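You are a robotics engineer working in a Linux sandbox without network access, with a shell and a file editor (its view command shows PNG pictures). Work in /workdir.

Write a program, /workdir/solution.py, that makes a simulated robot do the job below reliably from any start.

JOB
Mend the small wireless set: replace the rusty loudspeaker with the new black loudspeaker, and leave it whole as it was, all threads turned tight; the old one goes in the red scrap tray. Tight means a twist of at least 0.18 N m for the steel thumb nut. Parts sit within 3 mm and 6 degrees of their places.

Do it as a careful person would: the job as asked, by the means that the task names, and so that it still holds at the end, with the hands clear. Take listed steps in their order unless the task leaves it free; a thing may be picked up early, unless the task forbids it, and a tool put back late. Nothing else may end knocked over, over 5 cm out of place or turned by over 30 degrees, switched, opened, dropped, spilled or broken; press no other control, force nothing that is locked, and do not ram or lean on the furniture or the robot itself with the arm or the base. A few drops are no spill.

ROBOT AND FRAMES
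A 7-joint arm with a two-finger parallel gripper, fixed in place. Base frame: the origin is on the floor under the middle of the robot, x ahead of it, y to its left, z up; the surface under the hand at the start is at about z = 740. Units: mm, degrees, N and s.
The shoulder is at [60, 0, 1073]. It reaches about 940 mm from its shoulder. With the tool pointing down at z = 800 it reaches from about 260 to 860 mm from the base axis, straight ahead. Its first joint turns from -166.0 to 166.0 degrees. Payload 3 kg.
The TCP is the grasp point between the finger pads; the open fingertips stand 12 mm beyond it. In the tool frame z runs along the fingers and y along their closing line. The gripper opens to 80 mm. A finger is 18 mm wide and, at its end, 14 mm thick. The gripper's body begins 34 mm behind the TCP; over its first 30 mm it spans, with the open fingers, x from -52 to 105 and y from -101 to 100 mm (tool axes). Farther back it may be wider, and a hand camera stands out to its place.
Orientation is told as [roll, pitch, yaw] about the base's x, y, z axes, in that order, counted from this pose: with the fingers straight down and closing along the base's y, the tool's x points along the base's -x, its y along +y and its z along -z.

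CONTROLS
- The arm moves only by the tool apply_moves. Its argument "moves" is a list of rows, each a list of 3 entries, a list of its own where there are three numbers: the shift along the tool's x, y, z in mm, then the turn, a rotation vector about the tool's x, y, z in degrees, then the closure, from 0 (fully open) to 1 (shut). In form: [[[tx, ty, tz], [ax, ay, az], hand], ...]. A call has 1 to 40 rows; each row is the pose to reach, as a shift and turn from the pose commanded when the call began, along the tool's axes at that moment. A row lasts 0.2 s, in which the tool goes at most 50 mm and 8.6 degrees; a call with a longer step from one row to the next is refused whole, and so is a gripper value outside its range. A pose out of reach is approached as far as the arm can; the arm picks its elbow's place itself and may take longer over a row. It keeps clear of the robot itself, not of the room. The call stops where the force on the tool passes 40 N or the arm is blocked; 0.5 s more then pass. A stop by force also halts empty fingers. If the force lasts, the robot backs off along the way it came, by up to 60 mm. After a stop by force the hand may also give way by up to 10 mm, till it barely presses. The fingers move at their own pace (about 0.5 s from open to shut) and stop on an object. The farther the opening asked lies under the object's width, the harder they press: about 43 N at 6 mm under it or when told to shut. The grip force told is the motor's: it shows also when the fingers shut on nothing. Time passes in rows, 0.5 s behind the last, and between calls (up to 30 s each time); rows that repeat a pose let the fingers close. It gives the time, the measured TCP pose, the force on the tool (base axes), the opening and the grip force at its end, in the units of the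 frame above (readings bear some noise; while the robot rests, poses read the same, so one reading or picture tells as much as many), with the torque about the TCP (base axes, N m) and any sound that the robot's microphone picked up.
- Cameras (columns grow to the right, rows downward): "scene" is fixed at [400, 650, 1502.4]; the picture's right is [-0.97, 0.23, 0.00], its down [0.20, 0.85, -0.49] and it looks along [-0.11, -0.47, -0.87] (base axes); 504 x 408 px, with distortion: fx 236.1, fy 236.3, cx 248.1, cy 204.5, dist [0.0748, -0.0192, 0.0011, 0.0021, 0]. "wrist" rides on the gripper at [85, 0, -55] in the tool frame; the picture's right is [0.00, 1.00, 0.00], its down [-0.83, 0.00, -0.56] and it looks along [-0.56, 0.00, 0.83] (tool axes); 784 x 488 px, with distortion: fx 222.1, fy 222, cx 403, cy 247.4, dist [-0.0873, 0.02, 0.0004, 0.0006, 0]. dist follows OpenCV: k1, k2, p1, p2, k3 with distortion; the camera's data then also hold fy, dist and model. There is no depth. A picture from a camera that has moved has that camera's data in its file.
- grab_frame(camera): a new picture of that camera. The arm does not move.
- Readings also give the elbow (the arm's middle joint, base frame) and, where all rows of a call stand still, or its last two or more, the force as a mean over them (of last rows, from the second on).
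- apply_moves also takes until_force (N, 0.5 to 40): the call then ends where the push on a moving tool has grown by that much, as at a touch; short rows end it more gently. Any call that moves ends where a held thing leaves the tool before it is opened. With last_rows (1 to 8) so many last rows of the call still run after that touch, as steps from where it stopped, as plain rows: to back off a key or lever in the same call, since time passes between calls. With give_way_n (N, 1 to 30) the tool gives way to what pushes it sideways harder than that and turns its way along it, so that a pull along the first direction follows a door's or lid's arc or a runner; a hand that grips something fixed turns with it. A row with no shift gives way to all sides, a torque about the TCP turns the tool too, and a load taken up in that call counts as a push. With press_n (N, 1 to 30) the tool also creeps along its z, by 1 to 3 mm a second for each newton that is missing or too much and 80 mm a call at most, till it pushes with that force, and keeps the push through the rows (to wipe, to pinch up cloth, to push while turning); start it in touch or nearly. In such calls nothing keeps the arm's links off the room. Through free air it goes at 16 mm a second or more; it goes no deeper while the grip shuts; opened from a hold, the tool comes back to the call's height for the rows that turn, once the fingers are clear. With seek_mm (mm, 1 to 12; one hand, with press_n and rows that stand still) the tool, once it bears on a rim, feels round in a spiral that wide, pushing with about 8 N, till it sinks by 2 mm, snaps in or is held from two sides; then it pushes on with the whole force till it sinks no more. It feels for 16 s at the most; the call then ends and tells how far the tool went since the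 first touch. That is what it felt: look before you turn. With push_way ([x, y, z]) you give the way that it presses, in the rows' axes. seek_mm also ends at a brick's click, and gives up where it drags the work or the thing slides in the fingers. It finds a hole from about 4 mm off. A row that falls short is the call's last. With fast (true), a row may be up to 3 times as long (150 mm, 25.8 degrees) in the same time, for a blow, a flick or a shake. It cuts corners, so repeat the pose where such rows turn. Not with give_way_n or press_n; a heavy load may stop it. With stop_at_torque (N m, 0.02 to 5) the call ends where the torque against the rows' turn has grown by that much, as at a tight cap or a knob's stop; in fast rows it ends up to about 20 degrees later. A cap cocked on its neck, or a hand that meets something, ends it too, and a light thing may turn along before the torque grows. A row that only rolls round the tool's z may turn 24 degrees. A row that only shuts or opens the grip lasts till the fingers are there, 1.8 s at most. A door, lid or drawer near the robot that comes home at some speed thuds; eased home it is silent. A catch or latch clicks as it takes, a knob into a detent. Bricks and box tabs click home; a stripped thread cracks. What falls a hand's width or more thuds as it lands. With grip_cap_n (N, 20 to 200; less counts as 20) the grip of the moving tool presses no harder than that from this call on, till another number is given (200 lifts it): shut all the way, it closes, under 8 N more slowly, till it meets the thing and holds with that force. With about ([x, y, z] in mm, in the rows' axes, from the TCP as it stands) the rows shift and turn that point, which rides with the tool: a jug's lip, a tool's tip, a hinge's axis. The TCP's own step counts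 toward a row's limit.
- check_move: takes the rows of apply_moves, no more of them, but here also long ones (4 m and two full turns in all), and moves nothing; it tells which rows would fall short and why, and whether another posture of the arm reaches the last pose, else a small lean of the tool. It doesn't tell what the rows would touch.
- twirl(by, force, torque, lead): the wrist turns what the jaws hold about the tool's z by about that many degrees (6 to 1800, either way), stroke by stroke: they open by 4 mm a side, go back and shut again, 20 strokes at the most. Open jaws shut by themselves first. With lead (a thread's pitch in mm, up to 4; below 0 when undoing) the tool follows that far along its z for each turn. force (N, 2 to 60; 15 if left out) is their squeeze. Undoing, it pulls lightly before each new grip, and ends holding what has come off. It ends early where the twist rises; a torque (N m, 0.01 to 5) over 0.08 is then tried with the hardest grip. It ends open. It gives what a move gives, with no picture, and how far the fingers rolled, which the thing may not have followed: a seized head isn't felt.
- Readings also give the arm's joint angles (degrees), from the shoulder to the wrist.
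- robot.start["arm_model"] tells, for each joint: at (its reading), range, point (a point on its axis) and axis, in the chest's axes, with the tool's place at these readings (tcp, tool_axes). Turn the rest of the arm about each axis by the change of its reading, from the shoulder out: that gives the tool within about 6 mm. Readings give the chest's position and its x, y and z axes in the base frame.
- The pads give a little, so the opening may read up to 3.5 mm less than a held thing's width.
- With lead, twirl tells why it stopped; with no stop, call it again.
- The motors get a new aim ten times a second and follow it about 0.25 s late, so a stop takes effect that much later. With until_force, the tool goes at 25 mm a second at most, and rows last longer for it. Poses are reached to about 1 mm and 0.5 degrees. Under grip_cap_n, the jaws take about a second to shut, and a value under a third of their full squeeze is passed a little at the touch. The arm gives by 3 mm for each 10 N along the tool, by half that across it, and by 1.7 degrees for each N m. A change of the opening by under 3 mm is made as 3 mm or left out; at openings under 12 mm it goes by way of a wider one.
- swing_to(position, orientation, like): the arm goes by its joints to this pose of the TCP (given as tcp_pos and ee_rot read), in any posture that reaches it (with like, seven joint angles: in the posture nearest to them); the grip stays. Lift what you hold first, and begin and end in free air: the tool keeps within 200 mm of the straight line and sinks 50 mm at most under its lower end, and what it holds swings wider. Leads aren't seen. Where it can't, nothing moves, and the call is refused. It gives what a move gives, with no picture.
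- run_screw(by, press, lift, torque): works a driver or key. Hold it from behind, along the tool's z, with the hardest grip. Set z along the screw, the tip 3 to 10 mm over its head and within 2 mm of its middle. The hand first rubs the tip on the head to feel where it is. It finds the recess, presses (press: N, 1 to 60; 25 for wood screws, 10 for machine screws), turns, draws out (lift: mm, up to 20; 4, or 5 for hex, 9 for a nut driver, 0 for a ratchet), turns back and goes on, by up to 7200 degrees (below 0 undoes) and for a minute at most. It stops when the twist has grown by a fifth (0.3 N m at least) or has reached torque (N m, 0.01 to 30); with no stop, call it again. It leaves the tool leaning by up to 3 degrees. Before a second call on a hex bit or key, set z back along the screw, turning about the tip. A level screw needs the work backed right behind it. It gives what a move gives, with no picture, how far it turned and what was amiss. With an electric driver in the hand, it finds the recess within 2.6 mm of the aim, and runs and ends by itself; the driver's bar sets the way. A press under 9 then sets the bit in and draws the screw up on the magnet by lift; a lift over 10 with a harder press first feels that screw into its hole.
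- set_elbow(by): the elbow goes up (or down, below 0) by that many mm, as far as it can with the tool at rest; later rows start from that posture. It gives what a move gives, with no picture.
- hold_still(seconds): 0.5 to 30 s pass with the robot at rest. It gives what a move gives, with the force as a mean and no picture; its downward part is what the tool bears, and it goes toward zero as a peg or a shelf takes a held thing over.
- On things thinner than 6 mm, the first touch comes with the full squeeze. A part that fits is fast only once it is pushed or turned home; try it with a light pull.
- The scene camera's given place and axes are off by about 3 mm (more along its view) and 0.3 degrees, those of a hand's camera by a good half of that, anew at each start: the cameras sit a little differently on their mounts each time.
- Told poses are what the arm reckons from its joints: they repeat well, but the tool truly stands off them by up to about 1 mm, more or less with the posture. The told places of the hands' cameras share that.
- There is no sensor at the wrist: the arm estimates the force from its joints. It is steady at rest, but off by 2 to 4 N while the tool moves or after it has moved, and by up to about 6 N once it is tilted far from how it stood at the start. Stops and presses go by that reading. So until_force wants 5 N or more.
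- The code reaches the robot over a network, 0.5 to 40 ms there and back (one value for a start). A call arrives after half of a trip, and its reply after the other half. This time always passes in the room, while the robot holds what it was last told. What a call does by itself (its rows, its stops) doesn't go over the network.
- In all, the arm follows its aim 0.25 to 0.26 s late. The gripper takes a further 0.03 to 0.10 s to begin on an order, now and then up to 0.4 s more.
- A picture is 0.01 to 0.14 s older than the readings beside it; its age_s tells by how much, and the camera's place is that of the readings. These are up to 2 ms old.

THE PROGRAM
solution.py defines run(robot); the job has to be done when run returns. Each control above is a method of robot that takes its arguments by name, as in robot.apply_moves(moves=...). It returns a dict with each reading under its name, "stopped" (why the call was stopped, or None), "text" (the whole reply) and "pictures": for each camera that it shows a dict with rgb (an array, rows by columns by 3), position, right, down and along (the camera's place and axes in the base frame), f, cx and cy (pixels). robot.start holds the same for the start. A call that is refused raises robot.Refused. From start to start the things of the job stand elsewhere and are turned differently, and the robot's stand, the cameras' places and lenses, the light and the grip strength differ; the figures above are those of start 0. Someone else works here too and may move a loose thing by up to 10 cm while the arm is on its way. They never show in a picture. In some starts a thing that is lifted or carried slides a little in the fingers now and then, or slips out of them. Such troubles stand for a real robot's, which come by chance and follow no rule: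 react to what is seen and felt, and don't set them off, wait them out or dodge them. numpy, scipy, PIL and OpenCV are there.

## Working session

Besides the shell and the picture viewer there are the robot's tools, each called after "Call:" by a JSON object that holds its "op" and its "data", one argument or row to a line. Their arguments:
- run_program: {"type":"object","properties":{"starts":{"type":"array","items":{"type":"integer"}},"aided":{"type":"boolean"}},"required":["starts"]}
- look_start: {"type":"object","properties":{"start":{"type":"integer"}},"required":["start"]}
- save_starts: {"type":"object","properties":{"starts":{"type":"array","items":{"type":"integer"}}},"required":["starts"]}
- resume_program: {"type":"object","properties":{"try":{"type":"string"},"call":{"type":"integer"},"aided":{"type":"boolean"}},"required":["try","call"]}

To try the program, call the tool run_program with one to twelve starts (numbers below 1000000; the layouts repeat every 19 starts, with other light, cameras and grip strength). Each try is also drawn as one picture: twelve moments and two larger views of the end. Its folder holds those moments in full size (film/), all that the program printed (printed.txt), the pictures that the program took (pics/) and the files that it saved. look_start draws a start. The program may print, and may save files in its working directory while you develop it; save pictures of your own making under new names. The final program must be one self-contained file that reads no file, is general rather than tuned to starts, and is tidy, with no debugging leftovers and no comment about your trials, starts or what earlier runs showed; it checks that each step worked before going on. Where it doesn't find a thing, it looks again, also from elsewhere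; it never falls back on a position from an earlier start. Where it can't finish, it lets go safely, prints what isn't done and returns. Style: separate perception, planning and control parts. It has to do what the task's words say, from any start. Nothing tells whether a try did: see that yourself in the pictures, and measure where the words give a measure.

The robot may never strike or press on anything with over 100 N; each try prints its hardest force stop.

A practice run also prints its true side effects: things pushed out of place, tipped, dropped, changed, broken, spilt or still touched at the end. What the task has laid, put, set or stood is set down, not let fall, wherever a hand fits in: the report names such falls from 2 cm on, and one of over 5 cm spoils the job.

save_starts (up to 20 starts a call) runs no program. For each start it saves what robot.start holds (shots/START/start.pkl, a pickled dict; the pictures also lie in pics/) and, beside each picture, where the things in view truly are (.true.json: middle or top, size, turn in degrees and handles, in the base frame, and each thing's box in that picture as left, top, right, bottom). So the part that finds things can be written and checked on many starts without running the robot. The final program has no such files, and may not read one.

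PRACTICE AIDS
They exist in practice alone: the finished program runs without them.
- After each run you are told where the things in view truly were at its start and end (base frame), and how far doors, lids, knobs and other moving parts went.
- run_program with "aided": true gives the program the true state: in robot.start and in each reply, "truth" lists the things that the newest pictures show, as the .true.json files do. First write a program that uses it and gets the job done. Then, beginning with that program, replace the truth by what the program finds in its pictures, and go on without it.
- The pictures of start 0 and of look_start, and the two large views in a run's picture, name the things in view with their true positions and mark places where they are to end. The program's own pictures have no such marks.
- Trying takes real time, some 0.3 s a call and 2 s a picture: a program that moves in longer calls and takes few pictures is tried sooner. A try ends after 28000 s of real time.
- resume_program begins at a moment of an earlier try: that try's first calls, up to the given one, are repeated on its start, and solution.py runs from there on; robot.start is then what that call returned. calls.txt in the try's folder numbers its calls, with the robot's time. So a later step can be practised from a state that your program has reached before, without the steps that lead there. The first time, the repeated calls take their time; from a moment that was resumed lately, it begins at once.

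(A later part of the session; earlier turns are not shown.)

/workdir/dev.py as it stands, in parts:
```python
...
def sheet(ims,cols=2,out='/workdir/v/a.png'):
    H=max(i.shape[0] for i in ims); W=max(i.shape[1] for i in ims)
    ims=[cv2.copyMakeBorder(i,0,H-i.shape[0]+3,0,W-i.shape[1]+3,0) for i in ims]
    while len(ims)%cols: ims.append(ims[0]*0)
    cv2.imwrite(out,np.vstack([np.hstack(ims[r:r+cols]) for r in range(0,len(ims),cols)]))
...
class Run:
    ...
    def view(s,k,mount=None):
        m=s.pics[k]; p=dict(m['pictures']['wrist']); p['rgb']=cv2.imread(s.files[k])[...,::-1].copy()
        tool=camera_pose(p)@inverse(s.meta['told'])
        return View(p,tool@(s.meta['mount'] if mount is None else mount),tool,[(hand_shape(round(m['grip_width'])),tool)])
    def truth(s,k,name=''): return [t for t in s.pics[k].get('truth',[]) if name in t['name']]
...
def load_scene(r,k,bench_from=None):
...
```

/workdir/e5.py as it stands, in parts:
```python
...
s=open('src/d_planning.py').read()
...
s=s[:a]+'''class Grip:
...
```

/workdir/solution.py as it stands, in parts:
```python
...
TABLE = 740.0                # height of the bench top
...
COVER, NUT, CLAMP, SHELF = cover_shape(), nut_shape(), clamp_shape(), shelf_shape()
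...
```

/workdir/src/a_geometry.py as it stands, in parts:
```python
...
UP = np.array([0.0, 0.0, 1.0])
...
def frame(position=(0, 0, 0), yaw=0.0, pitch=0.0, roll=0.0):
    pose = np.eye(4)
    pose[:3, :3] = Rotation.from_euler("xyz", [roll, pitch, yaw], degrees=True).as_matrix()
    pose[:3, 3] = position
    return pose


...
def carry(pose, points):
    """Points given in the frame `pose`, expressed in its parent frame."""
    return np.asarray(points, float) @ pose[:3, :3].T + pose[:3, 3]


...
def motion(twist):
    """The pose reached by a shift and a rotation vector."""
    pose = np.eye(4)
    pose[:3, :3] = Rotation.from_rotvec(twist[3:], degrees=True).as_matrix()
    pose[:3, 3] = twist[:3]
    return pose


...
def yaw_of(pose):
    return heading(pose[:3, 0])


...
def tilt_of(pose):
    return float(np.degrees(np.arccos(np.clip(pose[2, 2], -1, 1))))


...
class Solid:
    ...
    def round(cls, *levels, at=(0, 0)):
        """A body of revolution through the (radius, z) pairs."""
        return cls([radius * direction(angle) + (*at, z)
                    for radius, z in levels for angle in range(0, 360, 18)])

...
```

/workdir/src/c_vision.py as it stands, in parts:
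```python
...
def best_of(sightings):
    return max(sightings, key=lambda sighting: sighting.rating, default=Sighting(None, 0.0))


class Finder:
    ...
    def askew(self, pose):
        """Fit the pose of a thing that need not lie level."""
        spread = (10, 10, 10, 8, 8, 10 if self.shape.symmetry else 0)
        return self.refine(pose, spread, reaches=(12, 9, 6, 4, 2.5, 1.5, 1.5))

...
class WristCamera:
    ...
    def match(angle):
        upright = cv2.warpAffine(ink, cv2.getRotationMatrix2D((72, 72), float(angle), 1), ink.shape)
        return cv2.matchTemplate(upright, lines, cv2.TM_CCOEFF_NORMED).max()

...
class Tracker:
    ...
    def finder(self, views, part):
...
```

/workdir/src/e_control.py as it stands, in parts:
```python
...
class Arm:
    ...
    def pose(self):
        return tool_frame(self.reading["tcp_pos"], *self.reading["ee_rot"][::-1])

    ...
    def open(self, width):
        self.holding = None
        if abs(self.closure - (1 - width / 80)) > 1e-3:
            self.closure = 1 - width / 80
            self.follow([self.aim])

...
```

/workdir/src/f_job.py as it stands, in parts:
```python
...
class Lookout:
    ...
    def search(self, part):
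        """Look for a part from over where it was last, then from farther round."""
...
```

View /workdir/v/a.png

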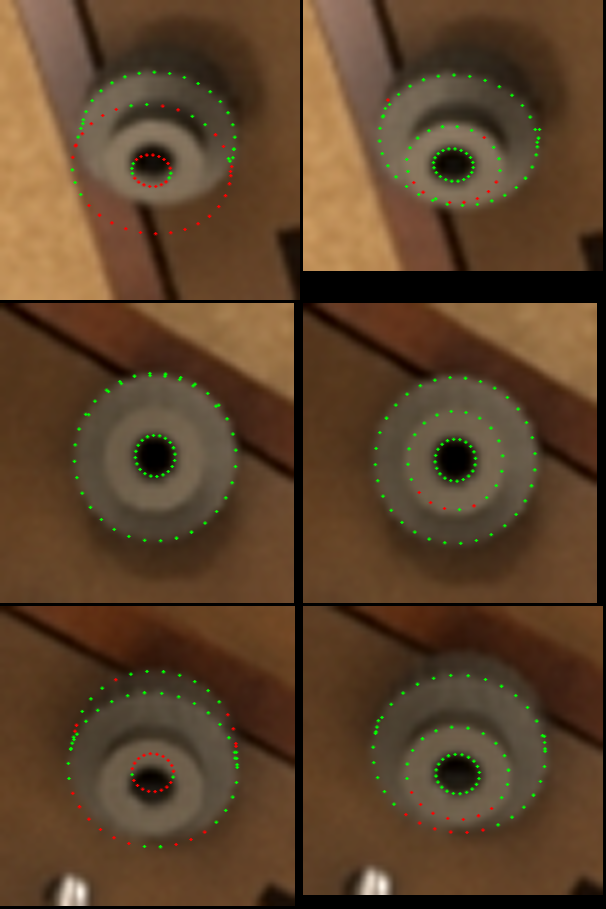

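```bash
cd /workdir && sed -n 1,12p src/b_shapes.py; sed -n '/^def shelf_shape/,/^def /p' src/b_shapes.py; awk -F'[[ ]' '$2>=196 && $2<=222' runs/039_start40/steps.log | cut -c1-170 | grep -v "  cab" | head -16;  awk -F'[[ ]' '$2>=415 && $2<=470' runs/039_start40/steps.log | cut -c1-170 | grep -v "  cab" | head -16; cat > q.py <<'EOF'
from dev import *
r=Run(39,40); r2=Run(39,42); print(r.truth(45,'shelf'),r2.truth(55,'shelf'),r2.truth(55,'new black'))
sheet([cv2.imread(f) for f in (r.files[44],r.files[90],r2.files[54],r2.files[-1])],2)
EOF
python3 q.py
```

```text
# =============================================================================
# Shapes: the parts of the set and the hand
# =============================================================================

TABLE = 740.0                # height of the bench top
STUD_U = 72.0                # the two studs stand at +-STUD_U along the cabinet
THREAD = 6.0                 # a nut comes off after rising this far, one mm a turn
SLOT_PITCH = 15.0            # of the slots in the back cover
STUD_TOP, RIM_TOP, TRAY_FLOOR = 116.0, 101.0, 4.0      # these and the seats are heights over the table
SEATS = {"speaker": 10.0, "clamp": 14.0, "shelf": 62.0, "cover": 96.0, "nut": 100.0}


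def shelf_shape():
    """The plate with its handle, the battery pack, the module and two spacers."""
    shape = Shape("shelf")
    plate = 5.6
    shape.solids += [Solid.box((-92, 92), (-64, 64), (0, plate)),
                     Solid.box((-28, 28), (-5, 5), (plate, 30)),
                     Solid.box((-40, 40), (-63, -23), (plate, 24)),
                     Solid.box((-33, 33), (24, 61), (plate, 22))]
    shape.rectangle(92, 63.9, plate)
    for side in (-1, 1):
        at = (side * STUD_U, 0)
        shape.cylinder(8.5, plate, 33.9, at=at)
        shape.ring(8.5, 33.9, at=at)
        shape.ring(8.5, plate, at=at, inside=-1)
        shape.ring(3.8, 33.9, at=at, inside=-1)
    shape.paint("blue", grid((-28, -14, 0, 14, 28), (-52, -34), 24))
    shape.paint("red", grid((-22, -11, 0, 11, 22), (34, 51), 22))
    return shape


def speaker_shape(colour):
[196 t300 p43]  held shelf 0.91/1 [ 0.7   0.99 22.13] d [ 0.6 -1.   0.2  0.4 -0.1 -0. ] w 9.6 err[-0.2  1.3  0.1] dyaw-0.2 tilt2.4/2
[196 t300 p43] PARK 
[196 t300 p43] !CHAOS shelf [  15. -171.  168.] w 0.0
[197 t306 p43] !TROUBLE the part has left the fingers [489.4, 211.3, 907.7]
[197 t306 p43] REGROUP shelf
[199 t308 p43] SEARCH shelf
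[203 t312 p44]  seat shelf False 0.06/1 [  12.8  -169.93  -62.     -0.     -0.   -129.72] err[  5.4 -19.5 -49. ] dyaw-39.7 tilt0.0/34
[203 t312 p44]  loose shelf False 0.45/30 [489.37 212.52 740.  ] err[  5.4 -19.5 -49. ] dyaw-39.7 tilt0.0/34
[205 t340 p45]  seat shelf False 0.10/1 [  12.68 -170.52  -62.     -0.     -0.   -129.49] err[  5.4 -19.5 -49. ] dyaw-39.7 tilt0.0/34
[205 t340 p45]  loose shelf False 0.39/30 [489.37 212.52 740.  ] err[  5.4 -19.5 -49. ] dyaw-39.7 tilt0.0/34
[207 t366 p46]  seat shelf False 0.11/1 [  12.54 -170.75  -62.     -0.     -0.   -129.33] err[  5.4 -19.5 -49. ] dyaw-39.7 tilt0.0/34
[207 t366 p46]  loose shelf False 0.59/30 [489.37 212.52 740.  ] err[  5.4 -19.5 -49. ] dyaw-39.7 tilt0.0/34
[209 t399 p47]  seat shelf False 0.12/1 [  12.69 -169.94  -62.     -0.     -0.   -129.64] err[  5.4 -19.5 -49. ] dyaw-39.7 tilt0.0/34
[209 t399 p47]  loose shelf False 0.69/30 [489.37 212.52 740.  ] err[  5.4 -19.5 -49. ] dyaw-39.7 tilt0.0/34
[211 t431 p48]  loose shelf True 0.55/30 [505.76 239.93 740.  ] err[ 21.8   7.9 -49. ] dyaw-0.2 tilt0.0/34
[211 t431 p48] PUT_ASIDE shelf
[415 t733 p87]  seat clamp True 0.93/1 [ 0.03 -0.46  0.16  0.    0.    0.  ] err[-0.2  1.5  0.2] dyaw0.0 tilt0.0/0
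[415 t733 p87] FIT shelf
[415 t733 p87] TAKE shelf
[420 t739 p88]  seat shelf False 0.00/1 [ -11.98 -151.4   -62.     -0.     -0.    -90.1 ] err[ 22.8   7.9 -48. ] dyaw-0.2 tilt0.0/34
[420 t739 p88]  loose shelf False 0.39/30 [505.76 239.93 740.  ] err[ 22.8   7.9 -48. ] dyaw-0.2 tilt0.0/34
[420 t739 p88] SEARCH shelf
[424 t762 p89]  seat shelf False 0.13/1 [ -12.11 -151.38  -62.     -0.     -0.    -90.06] err[ 22.8   7.9 -48. ] dyaw-0.2 tilt0.0/34
[424 t762 p89]  loose shelf False 0.49/30 [505.76 239.93 740.  ] err[ 22.8   7.9 -48. ] dyaw-0.2 tilt0.0/34
[426 t786 p90]  seat shelf False 0.11/1 [ -11.82 -151.52  -62.     -0.     -0.    -90.15] err[ 22.8   7.9 -48. ] dyaw-0.2 tilt0.0/34
[426 t786 p90]  loose shelf False 0.32/30 [505.76 239.93 740.  ] err[ 22.8   7.9 -48. ] dyaw-0.2 tilt0.0/34
[428 t812 p91]  seat shelf False 0.10/1 [ -11.74 -151.35  -62.     -0.     -0.    -90.06] err[ 22.8   7.9 -48. ] dyaw-0.2 tilt0.0/34
[428 t812 p91]  loose shelf True 0.62/30 [498.13 234.59 740.  ] err[ 15.1   2.6 -48. ] dyaw0.1 tilt0.0/34
[428 t812 p91] !reach again shelf [498. 235. 740.]
[432 t847 p92]  seat shelf False 0.00/1 [  -7.49 -159.64  -62.      0.      0.    -89.78] err[ 15.1   2.6 -48. ] dyaw0.1 tilt0.0/34
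[432 t847 p92]  loose shelf False 0.36/30 [498.13 234.59 740.  ] err[ 15.1   2.6 -48. ] dyaw0.1 tilt0.0/34
[432 t847 p92] SEARCH shelf
[{'name': 'plywood shelf', 'centre': [484.0, 232.0, 806.0], 'size': [184.0, 128.0, 34.0], 'yaw': -172.0, 'tilt': 34, 'foot_top_z': [740.0, 871.0]}] [{'name': 'plywood shelf', 'centre': [439.0, 382.0, 805.0], 'size': [184.0, 128.0, 34.0], 'yaw': 71.0, 'tilt': 0, 'foot_top_z': [788.0, 822.0]}] [{'name': 'new black loudspeaker', 'centre': [447.0, 363.0, 764.0], 'size': [120.0, 120.0, 48.0], 'yaw': 21.0, 'tilt': 0, 'foot_top_z': [740.0, 788.0]}]
```

View /workdir/v/a.png

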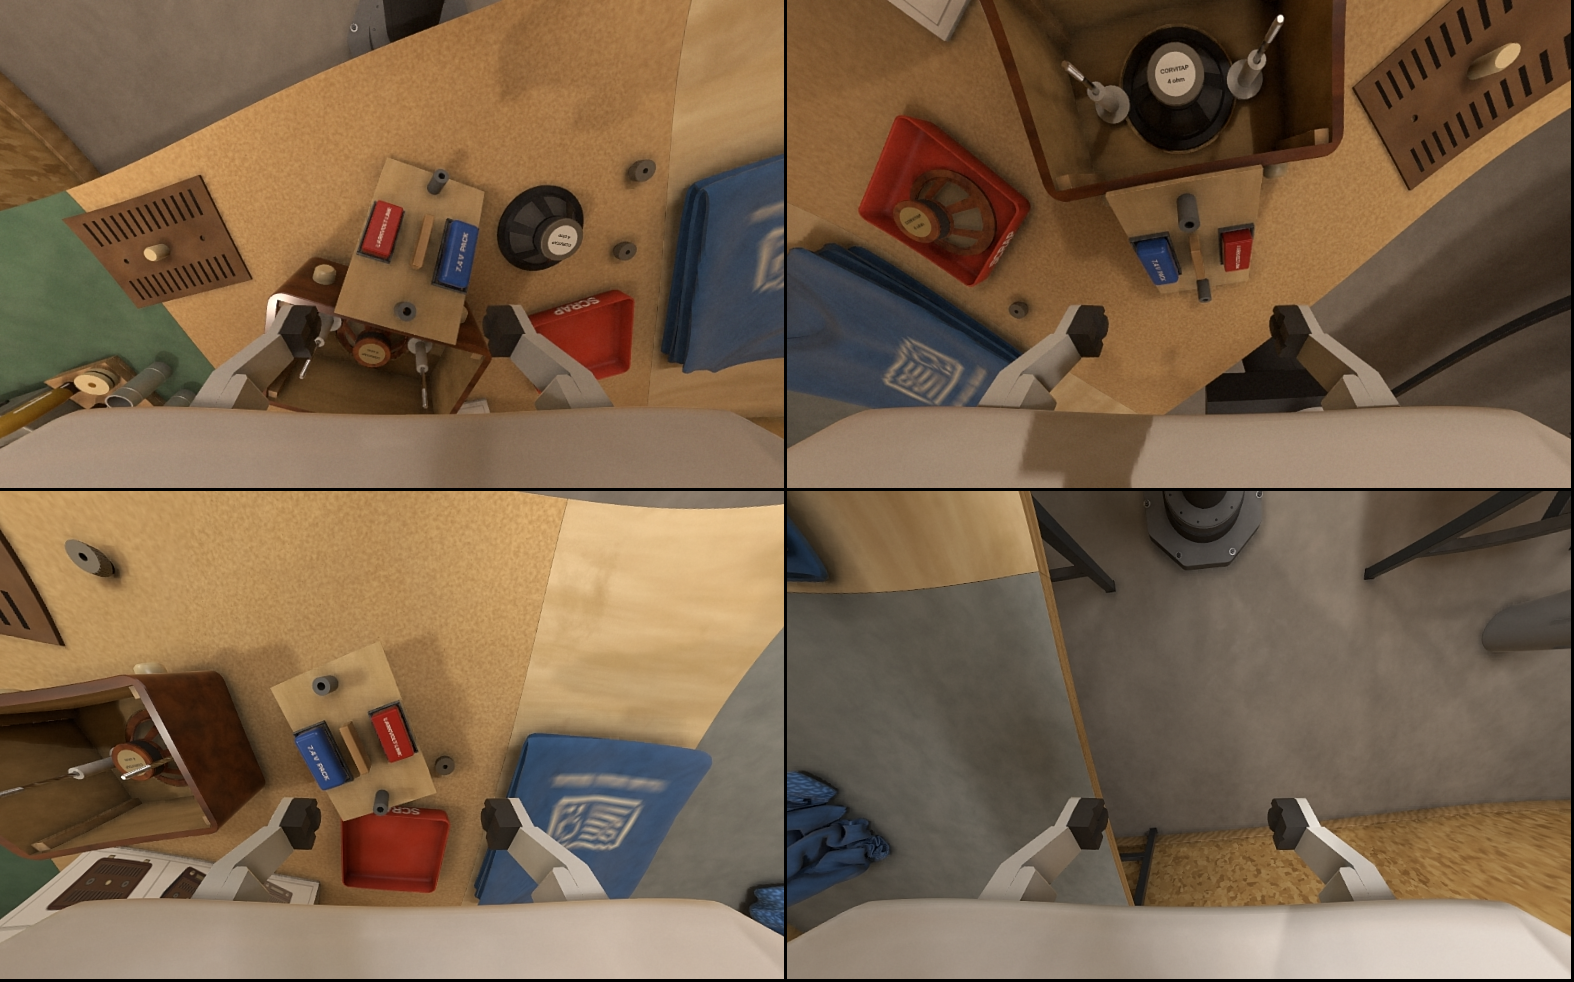

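```bash
cd /workdir && python3 - <<'EOF'
import glob,re
for f in sorted(glob.glob('runs/0[23]*/steps.log')):
    if int(f[5:8])<22 or int(f[5:8])>31: continue
    L=open(f).read().split('\n'); last=None; ph=None
    for l in L:
        m=re.match(r'\[(\d+) t(\d+) p(-?\d+)\] +(.*)',l)
        if not m: continue
        if m[4].startswith('TAKE'): last=m[4]; first=None
        if m[4].startswith(('held','!slid')) and last and first is None: first=int(m[2])
        if m[4][:4] in('PARK','INSE','LAY_','TAKE'): ph=m[4][:6]
        if 'left the fingers' in l or m[4].startswith('!slid'): print(f[5:-10],m[1],last[5:],ph,'dt',None if first is None else int(m[2])-first,m[4][:100] if 'slid' in l else 'DROP '+m[4][-24:])
EOF
```

```text
022_start0 183 shelf PARK  dt 4 !slid shelf 0.91 12 [ 0.57 -0.36 28.67] d [-0.1  0.  -6.1  0.   0.2 -0. ] w 9.6 err[-1.6 -0.4  0.3] 
022_start0 244 old loudspeaker TAKE o dt 0 !slid old loudspeaker 0.62 12 [-1.63 -0.47 48.48] d [  0.4   0.1   0.1   0.1   0.1 179. ] w 51.0 err
022_start0 246 old loudspeaker LAY_IN dt 7 !slid old loudspeaker 0.63 12 [-1.48 -0.4  48.67] d [-0.   0.2 -0.2 -0.1  0.7 87.6] w 51.0 err[-0.6 
022_start0 272 new loudspeaker INSERT dt 11 !slid new loudspeaker 0.67 12 [-0.85 -0.35 49.34] d [  0.3  -0.7   0.2   1.2   0.  179.3] w 51.0 err
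022_start0 276 new loudspeaker PARK  dt 23 !slid new loudspeaker 0.68 12 [-1.76 -0.36 49.57] d [   0.4   -0.8   -0.3    0.8    1.  -175.7] w 51
022_start0 299 new loudspeaker INSERT dt 15 !slid new loudspeaker 0.69 12 [-0.56 -0.38 48.81] d [ -0.3  -0.6   0.3  -0.2   0.3 -78. ] w 51.0 err
022_start0 303 new loudspeaker PARK  dt 27 !slid new loudspeaker 0.71 12 [-1.65 -0.32 49.16] d [-0.8  0.7 -0.4  0.3  0.6 81.9] w 51.0 err[-1.3 
022_start14 247 old loudspeaker LAY_IN dt 5 !slid old loudspeaker 0.69 12 [-1.14 -0.67 48.28] d [   0.     0.    -0.3  -32.4  -55.  -120.8] w 51
022_start7 257 old loudspeaker LAY_IN dt 5 !slid old loudspeaker 0.62 12 [-2.96 -0.16 50.02] d [ -0.1  -0.   -0.3  19.5  33.8 145.3] w 51.0 err
023_start0 234 clamp PARK  dt 4 DROP rs [328.3, 368.7, 913.0]
024_start14 170 back cover PARK  dt 6 !slid back cover 0.99/20 [ 0.53 -0.54 17.58] d [ 0.   0.   0.7 -0.1 -0.1  4.1] w 20.8 err[0.3 0.3 0.
024_start14 234 clamp TAKE c dt None DROP s [676.8, -279.4, 822.8]
024_start14 405 back cover INSERT dt 1 DROP rs [562.1, 410.0, 874.0]
028_start1 152 thumb nut PARK  dt 4 DROP ers [789.5, 33.5, 900.4]
028_start1 235 clamp PARK  dt 4 !slid clamp 0.86/12 [-16.27   0.37  53.7 ] d [ 1.2 -0.8 -5.1 -1.1 -0.7  0.1] w 13.8 err[0.4 1.3 0.6]
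028_start1 258 old loudspeaker LAY_IN dt 7 !slid old loudspeaker 0.69/12 [-2.56  0.5  53.07] d [-0.1 -0.7 -4.8 -0.1  0.5 -3. ] w 50.8 err[0.5 0
028_start10 174 back cover PARK  dt 16 !slid back cover 0.97/20 [-4.93  0.55 19.43] d [-0.4  3.6  0.1 11.2  1.2  1.1] w 20.8 err[0.8 0.3 0.
028_start11 412 thumb nut INSERT dt 3 !slid thumb nut 0.57/12 [-6.38 -0.65 22.02] d [-2.5  5.2 -7.7 -9.1 -4.8  0. ] w 24.8 err[-0.1  5.7 -
028_start11 414 thumb nut INSERT dt 6 !slid thumb nut 0.53/12 [-8.21 -0.46 29.73] d [ -1.7   2.8  -7.2 -16.7  -8.7   0. ] w 24.8 err[ -0.9
028_start12 355 shelf INSERT dt 4 !slid shelf 0.84/12 [-0.74 -0.54 28.51] d [ 0.2 -0.1 -5.7 -0.2 -0.3 -0.1] w 9.5 err[-0.1 -1.3  0.2] 
028_start4 153 thumb nut PARK  dt 5 !slid thumb nut 0.74/12 [ 0.05 -0.34 21.66] d [ 0.7  0.4 -7.2  0.2 -1.1  0. ] w 24.1 err[ 1.1 -0.2  
028_start4 196 shelf PARK  dt 7 !slid shelf 0.71/12 [-0.56 -0.02 27.66] d [-0.1 -0.  -5.1  0.1  0.2 -0.1] w 9.7 err[ 0.6 -0.8 -0.1] 
028_start5 215 clamp TAKE c dt 0 !slid clamp 0.86/12 [-11.16  -0.25  55.89] d [-2.9 -4.5 -4.1 -3.6  2.4 -0.6] w 13.6 err[0.2 0.7 1.2]
028_start6 215 clamp TAKE c dt 0 !slid clamp 0.75/12 [-10.52   0.44  51.09] d [-2.7 -3.   0.5 -1.9  1.5 -0.3] w 13.8 err[-1.1  0.2  1
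028_start8 198 shelf PARK  dt 16 !slid shelf 0.98/12 [-3.51  0.38 21.23] d [-4.1  0.   1.1 -0.  11.9  0.1] w 9.8 err[-0.8 -0.1  0.8] 
029_start4 190 shelf TAKE s dt None DROP rs [682.8, 215.4, 873.8]
029_start5 166 thumb nut TAKE t dt None DROP rs [793.1, 168.5, 861.4]
029_start6 193 shelf PARK  dt 5 !slid shelf 0.85/12 [ 1.27  0.15 29.48] d [-0.1  0.1 -6.9  0.3  0.2  0.2] w 9.4 err[-0.1  0.2  0.8] 
029_start6 364 shelf TAKE s dt None DROP rs [358.7, 439.2, 787.4]
031_start19 371 shelf INSERT dt 3 !slid shelf 0.93/12 [ 0.83 -0.62 27.39] d [-0.1  0.  -4.4  0.   0.3 -0. ] w 9.7 err[-0.2  0.2  0.5] 
031_start32 198 shelf PARK  dt 4 !slid shelf 0.90/12 [ 0.15  0.66 25.27] d [ 0.  -0.2 -3.3 -0.2 -0.1 -0.1] w 9.7 err[-0.4  0.4  0.1] 
031_start32 370 shelf INSERT dt 1 DROP ers [628.3, 70.3, 868.4]
031_start33 455 back cover INSERT dt 1 DROP rs [560.3, 399.9, 884.4]
```

```bash
cd /workdir && nproc; for d in runs/039_* runs/031_start3[23]; do echo $d $(stat -c %y $d/pics/$(ls $d/pics | sort -n | head -1) | cut -c12-19) $(stat -c %y $d/film.png | cut -c12-19); done; sed -n '/^class Shape/,/^def /p' src/b_shapes.py; sed -n '/^def align/,/^class/p' src/c_vision.py
```

```text
2
runs/039_start38 00:00:00 00:00:00
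runs/039_start39 00:00:00 00:00:00
runs/039_start40 00:00:00 00:00:00
runs/039_start41 00:00:00 00:00:00
runs/039_start42 00:00:00 00:00:00
runs/039_start44 00:00:00 00:00:00
runs/039_start45 00:00:00 00:00:00
runs/039_start47 00:00:00 00:00:00
runs/039_start49 00:00:00 00:00:00
runs/039_start50 00:00:00 00:00:00
runs/031_start32 00:00:00 00:00:00
runs/031_start33 00:00:00 00:00:00
class Shape:
    """A thing's solids, the edges that show in a picture and spots of known colour.

    The origin is in the middle of its foot.  `inside` tells whether the inside of
    an outline is brighter (+1) or darker (-1) than the outside; 0 is unknown.
    """

    def __init__(self, name, symmetry=360.0, tilts=(0,)):
        self.name = name
        self.tilts = tilts              # the attitudes in which it can come to rest
        self.symmetry = symmetry        # turn after which it looks the same; 0 if round
        self.solids = []
        self.edges = np.empty((0, 10))  # point, tangent, way to the brighter side, spacing
        self.flanks = []                # side outlines of round bodies: foot, top, radius
        self.spots = []                 # colour name, point

    def line(self, start, end, inside=0, spacing=4.0):
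        start, end = np.array(start, float), np.array(end, float)
        length = np.linalg.norm(end - start)
        count = max(1, round(length / spacing))
        tangent = (end - start) / length
        rows = [np.r_[start + (end - start) * (k + 0.5) / count, tangent,
                      inside * np.cross(UP, tangent), length / count] for k in range(count)]
        self.edges = np.vstack([self.edges, rows])

    def ring(self, radius, z, at=(0, 0), inside=0, arc=(0, 360)):
        sweep = arc[1] - arc[0]
        count = max(2, round(np.clip(radius * 2.5, 20, 80) * sweep / 360))
        angles = arc[0] + sweep * (np.arange(count) + 0.5) / count
        rows = [np.r_[radius * direction(a) + (*at, z), direction(a + 90), -inside * direction(a),
                      radius * np.radians(sweep) / count] for a in angles]
        self.edges = np.vstack([self.edges, rows])

    def rectangle(self, half_x, half_y, z, at=(0, 0), inside=0, margin=1.5, spacing=4.0):
        """The four sides, ending `margin` short of the corners."""
        corners = np.array([(half_x, -half_y, z), (half_x, half_y, z),
                            (-half_x, half_y, z), (-half_x, -half_y, z)]) + (*at, 0)
        for start, end in zip(corners, np.roll(corners, -1, axis=0)):
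            inset = unit(end - start) * margin
            self.line(start + inset, end - inset, inside, spacing)

    def cylinder(self, radius, foot, top, at=(0, 0), flanks=True):
        self.solids.append(Solid.round((radius, foot), (radius, top), at=at))
        if flanks:
            self.flanks.append((np.array([*at, foot]), np.array([*at, top]), radius))

    def paint(self, colour, points):
        self.spots += [(colour, np.array(point, float)) for point in points]

    def outline(self, eye):
        """The edge rows that the thing itself does not hide from the eye."""
        rows = [self.edges]
        for foot, top, radius in self.flanks:
            length = np.linalg.norm(top - foot)
            axis = (top - foot) / length
            toward = (eye - foot) - axis * ((eye - foot) @ axis)
            share = radius / np.linalg.norm(toward)
            if share < 0.8:
                toward = unit(toward)
                count = max(2, round(length / 2.5))
                for side in (-1, 1):
                    out = share * toward + side * np.sqrt(1 - share ** 2) * np.cross(axis, toward)
                    rows.append([np.r_[foot + axis * along + radius * out, axis, 0, 0, 0, length / count]
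                                 for along in np.linspace(1, length - 1, count)])
        rows = np.vstack(rows)
        return rows[~self.hides(eye, rows[:, :3], -0.3)]

    def hides(self, eye, points, grow):
        hidden = np.zeros(len(points), bool)
        for solid in self.solids:
            hidden |= solid.hides(eye, points, grow)
        return hidden

    def distance(self, points):
        return np.min([solid.distance(points) for solid in self.solids], axis=0)

    @cached_property
    def corners(self):
        return np.vstack([solid.corners for solid in self.solids])

    @cached_property
    def cloud(self):
        """Points that fill the solids, for collision tests."""
        points = [self.corners]
        for solid in self.solids:
            axes = [np.linspace(low, high, max(3, int((high - low) / 8) + 2))
                    for low, high in zip(solid.corners.min(axis=0), solid.corners.max(axis=0))]
            lattice = np.stack(np.meshgrid(*axes), axis=-1).reshape(-1, 3)
            points.append(lattice[np.abs(solid.distance(lattice) + 4) < 4.1])
        return np.vstack(points)

    @cached_property
    def extent(self):
        return float(np.linalg.norm(self.corners, axis=1).max())

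    def resting(self, tilt):
        """The pose in which it lies on a level surface at height 0, tipped by `tilt`."""
        pose = frame(pitch=tilt)
        return raised(pose, -carry(pose, self.corners)[:, 2].min())


def around(radius, z, count=8):
def align(views, shape, place, spread, others=(), reaches=(6, 4, 2.5, 1.5, 1.5), start=None):
    """Fit parameters so that the shape's edges meet those in the pictures.

    `place(parameters, view)` gives the shape's pose.  `spread` is how far each
    parameter may be from zero (0 fixes it).  Returns the parameters, the share of
    the visible outline that was found, and the share of the outline that is visible.
    """
    spread = np.asarray(spread, float)
    free = np.flatnonzero(spread)
    values = np.zeros(len(spread)) if start is None else np.array(start, float)
    for reach in reaches:
        traces = [Trace(view, shape, place(values, view), reach, others) for view in views]
        weight = np.concatenate([trace.weight for trace in traces])
        trust = np.concatenate([trace.trust for trace in traces])

        def misses(parameters):
            return np.concatenate([trace.misses(view.lens, inverse(view.camera) @ place(parameters, view))
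                                   for trace, view in zip(traces, views)])

        if weight.sum() < 10:
            return values, 0.0, 0.0
        miss = misses(values)
        slopes = np.array([(misses(values + 0.01 * np.eye(len(values))[k]) - miss) / 0.01 for k in free]).T
        step = np.zeros(len(free))
        for _ in range(4):
            rest = miss + slopes @ step
            pull = 0.4 * weight * trust / (1 + (rest / (0.3 * reach)) ** 2)
            step = -np.linalg.solve(slopes.T * pull @ slopes + np.diag(spread[free] ** -2),
                                    slopes.T @ (pull * miss) + values[free] / spread[free] ** 2)
        values[free] += step
    support = weight * trust * np.exp(-0.5 * ((miss + slopes @ step) / 0.7) ** 2)
    return values, float(support.sum() / weight.sum()), max(trace.shown for trace in traces)


class Palette:
```

```bash
cd /workdir && cat > q.py <<'EOF'
from dev import *
for st,ks in ((40,(44,45,46,47)),(42,(54,))):
  r=Run(39,st)
  for k in ks:
    v=r.view(k); sc,t,pl=load_scene(r,k); part=[p for p in sc.parts if p.kind=='shelf'][0]; f=t.finder([v],part); T=r.truth(k,'shelf')[0]
    for floor in (0,45):
        t0=time.time(); g=frame((*part.pose[:2,3],TABLE+floor),yaw_of(part.pose)); found=f.search(g,130,180); t1=time.time()
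        def rep(s): return f"{s.rating:.2f} e{np.round(carry(s.pose,UP*17)-T['centre'])} tilt{tilt_of(s.pose):.0f} low{carry(s.pose,SHELF.corners)[:,2].min()-TABLE:.0f}"
        a=best_of(f.askew(s.pose) for s in found[:3])
        b=best_of(f.askew(s.pose@motion((0,0,0,*tip,0))) for s in found[:2] for tip in ((25,0),(-25,0),(0,25),(0,-25)))
        c=f.askew(best_of([a,b]).pose)
        print(st,k,floor,rep(found[0]),'|',rep(a),'|',rep(b),'|',rep(c),round(t1-t0,1),round(time.time()-t1,1))
EOF
python3 q.py
```

```text
40 44 0 0.41 e[ 20.   2. -49.] tilt0 low0 | 0.46 e[ 16.   2. -27.] tilt15 low-2 | 0.52 e[ 19.   1. -32.] tilt10 low-3 | 0.46 e[ 15.   2. -25.] tilt16 low-1 6.7 0.5
40 44 45 0.42 e[21.  2. -4.] tilt0 low45 | 0.41 e[20. -0. 21.] tilt15 low41 | 0.95 e[-0.  0.  0.] tilt34 low0 | 0.95 e[-0.  0.  0.] tilt34 low0 5.2 0.5
40 45 0 0.30 e[ -0.  -6. -49.] tilt0 low0 | 0.38 e[  5.  -3. -35.] tilt21 low-24 | 0.39 e[ -1.  -3. -38.] tilt24 low-31 | 0.39 e[ -0.  -3. -36.] tilt25 low-30 6.5 0.5
40 45 45 0.30 e[15.  1. -4.] tilt0 low45 | 0.24 e[25. -4. -8.] tilt20 low4 | 0.77 e[3. 1. 2.] tilt33 low2 | 0.77 e[3. 1. 2.] tilt33 low2 5.2 0.5
40 46 0 0.38 e[ 22.  13. -49.] tilt0 low0 | 0.59 e[  9.   4. -21.] tilt24 low-8 | 0.85 e[2. 0. 2.] tilt34 low2 | 0.86 e[2. 0. 2.] tilt34 low2 6.2 0.5
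40 46 45 0.42 e[21.  4. -4.] tilt0 low45 | 0.56 e[ 13.   2. -11.] tilt19 low3 | 0.86 e[2. 0. 2.] tilt34 low2 | 0.86 e[2. 0. 2.] tilt34 low2 5.0 0.5
40 47 0 0.41 e[ 20.   9. -49.] tilt0 low0 | 0.49 e[ 12.  -5. -25.] tilt16 low-1 | 0.91 e[0. 1. 0.] tilt34 low1 | 0.91 e[0. 1. 0.] tilt34 low1 6.6 0.5
40 47 45 0.40 e[26.  2. -4.] tilt0 low45 | 0.53 e[10.  2. -9.] tilt24 low4 | 0.70 e[ 2. -0. -2.] tilt32 low-1 | 0.91 e[0. 1. 0.] tilt34 low1 5.5 0.5
42 54 0 0.35 e[  6.   6. -48.] tilt0 low0 | 0.50 e[ -0.  -0. -14.] tilt8 low20 | 0.46 e[  2.   3. -29.] tilt17 low-11 | 0.90 e[ 0. -0.  0.] tilt0 low48 6.7 0.5
42 54 45 0.73 e[ 1. -0. -3.] tilt0 low45 | 0.90 e[ 0. -0.  0.] tilt0 low48 | 0.90 e[ 0. -0.  0.] tilt0 low48 | 0.90 e[ 0. -0.  0.] tilt0 low48 5.2 0.6
```

```bash
cd /workdir && wc -l src/* && cat build.sh && cat test.sh && ls tests
```

```text
   157 src/a_geometry.py
   312 src/b_shapes.py
   573 src/c_vision.py
   379 src/d_planning.py
   179 src/e_control.py
   591 src/f_job.py
    78 src/z_dev.py
  2269 total
#!/bin/bash
cd /workdir; if [ "$1" = final ]; then cat src/[a-f]_*.py > solution.py; else cat src/[a-f]_*.py src/z_dev.py > solution.py; fi; python3 -m py_compile solution.py && wc -l solution.py
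#!/bin/bash
cd /workdir; ./build.sh; cat tests/$1.py >> solution.py; python3 -m py_compile solution.py
chaos.py
cyc.py
cyc2.py
cyc3.py
cyc4.py
cyc5.py
ecc.py
offset.py
torque.py
```

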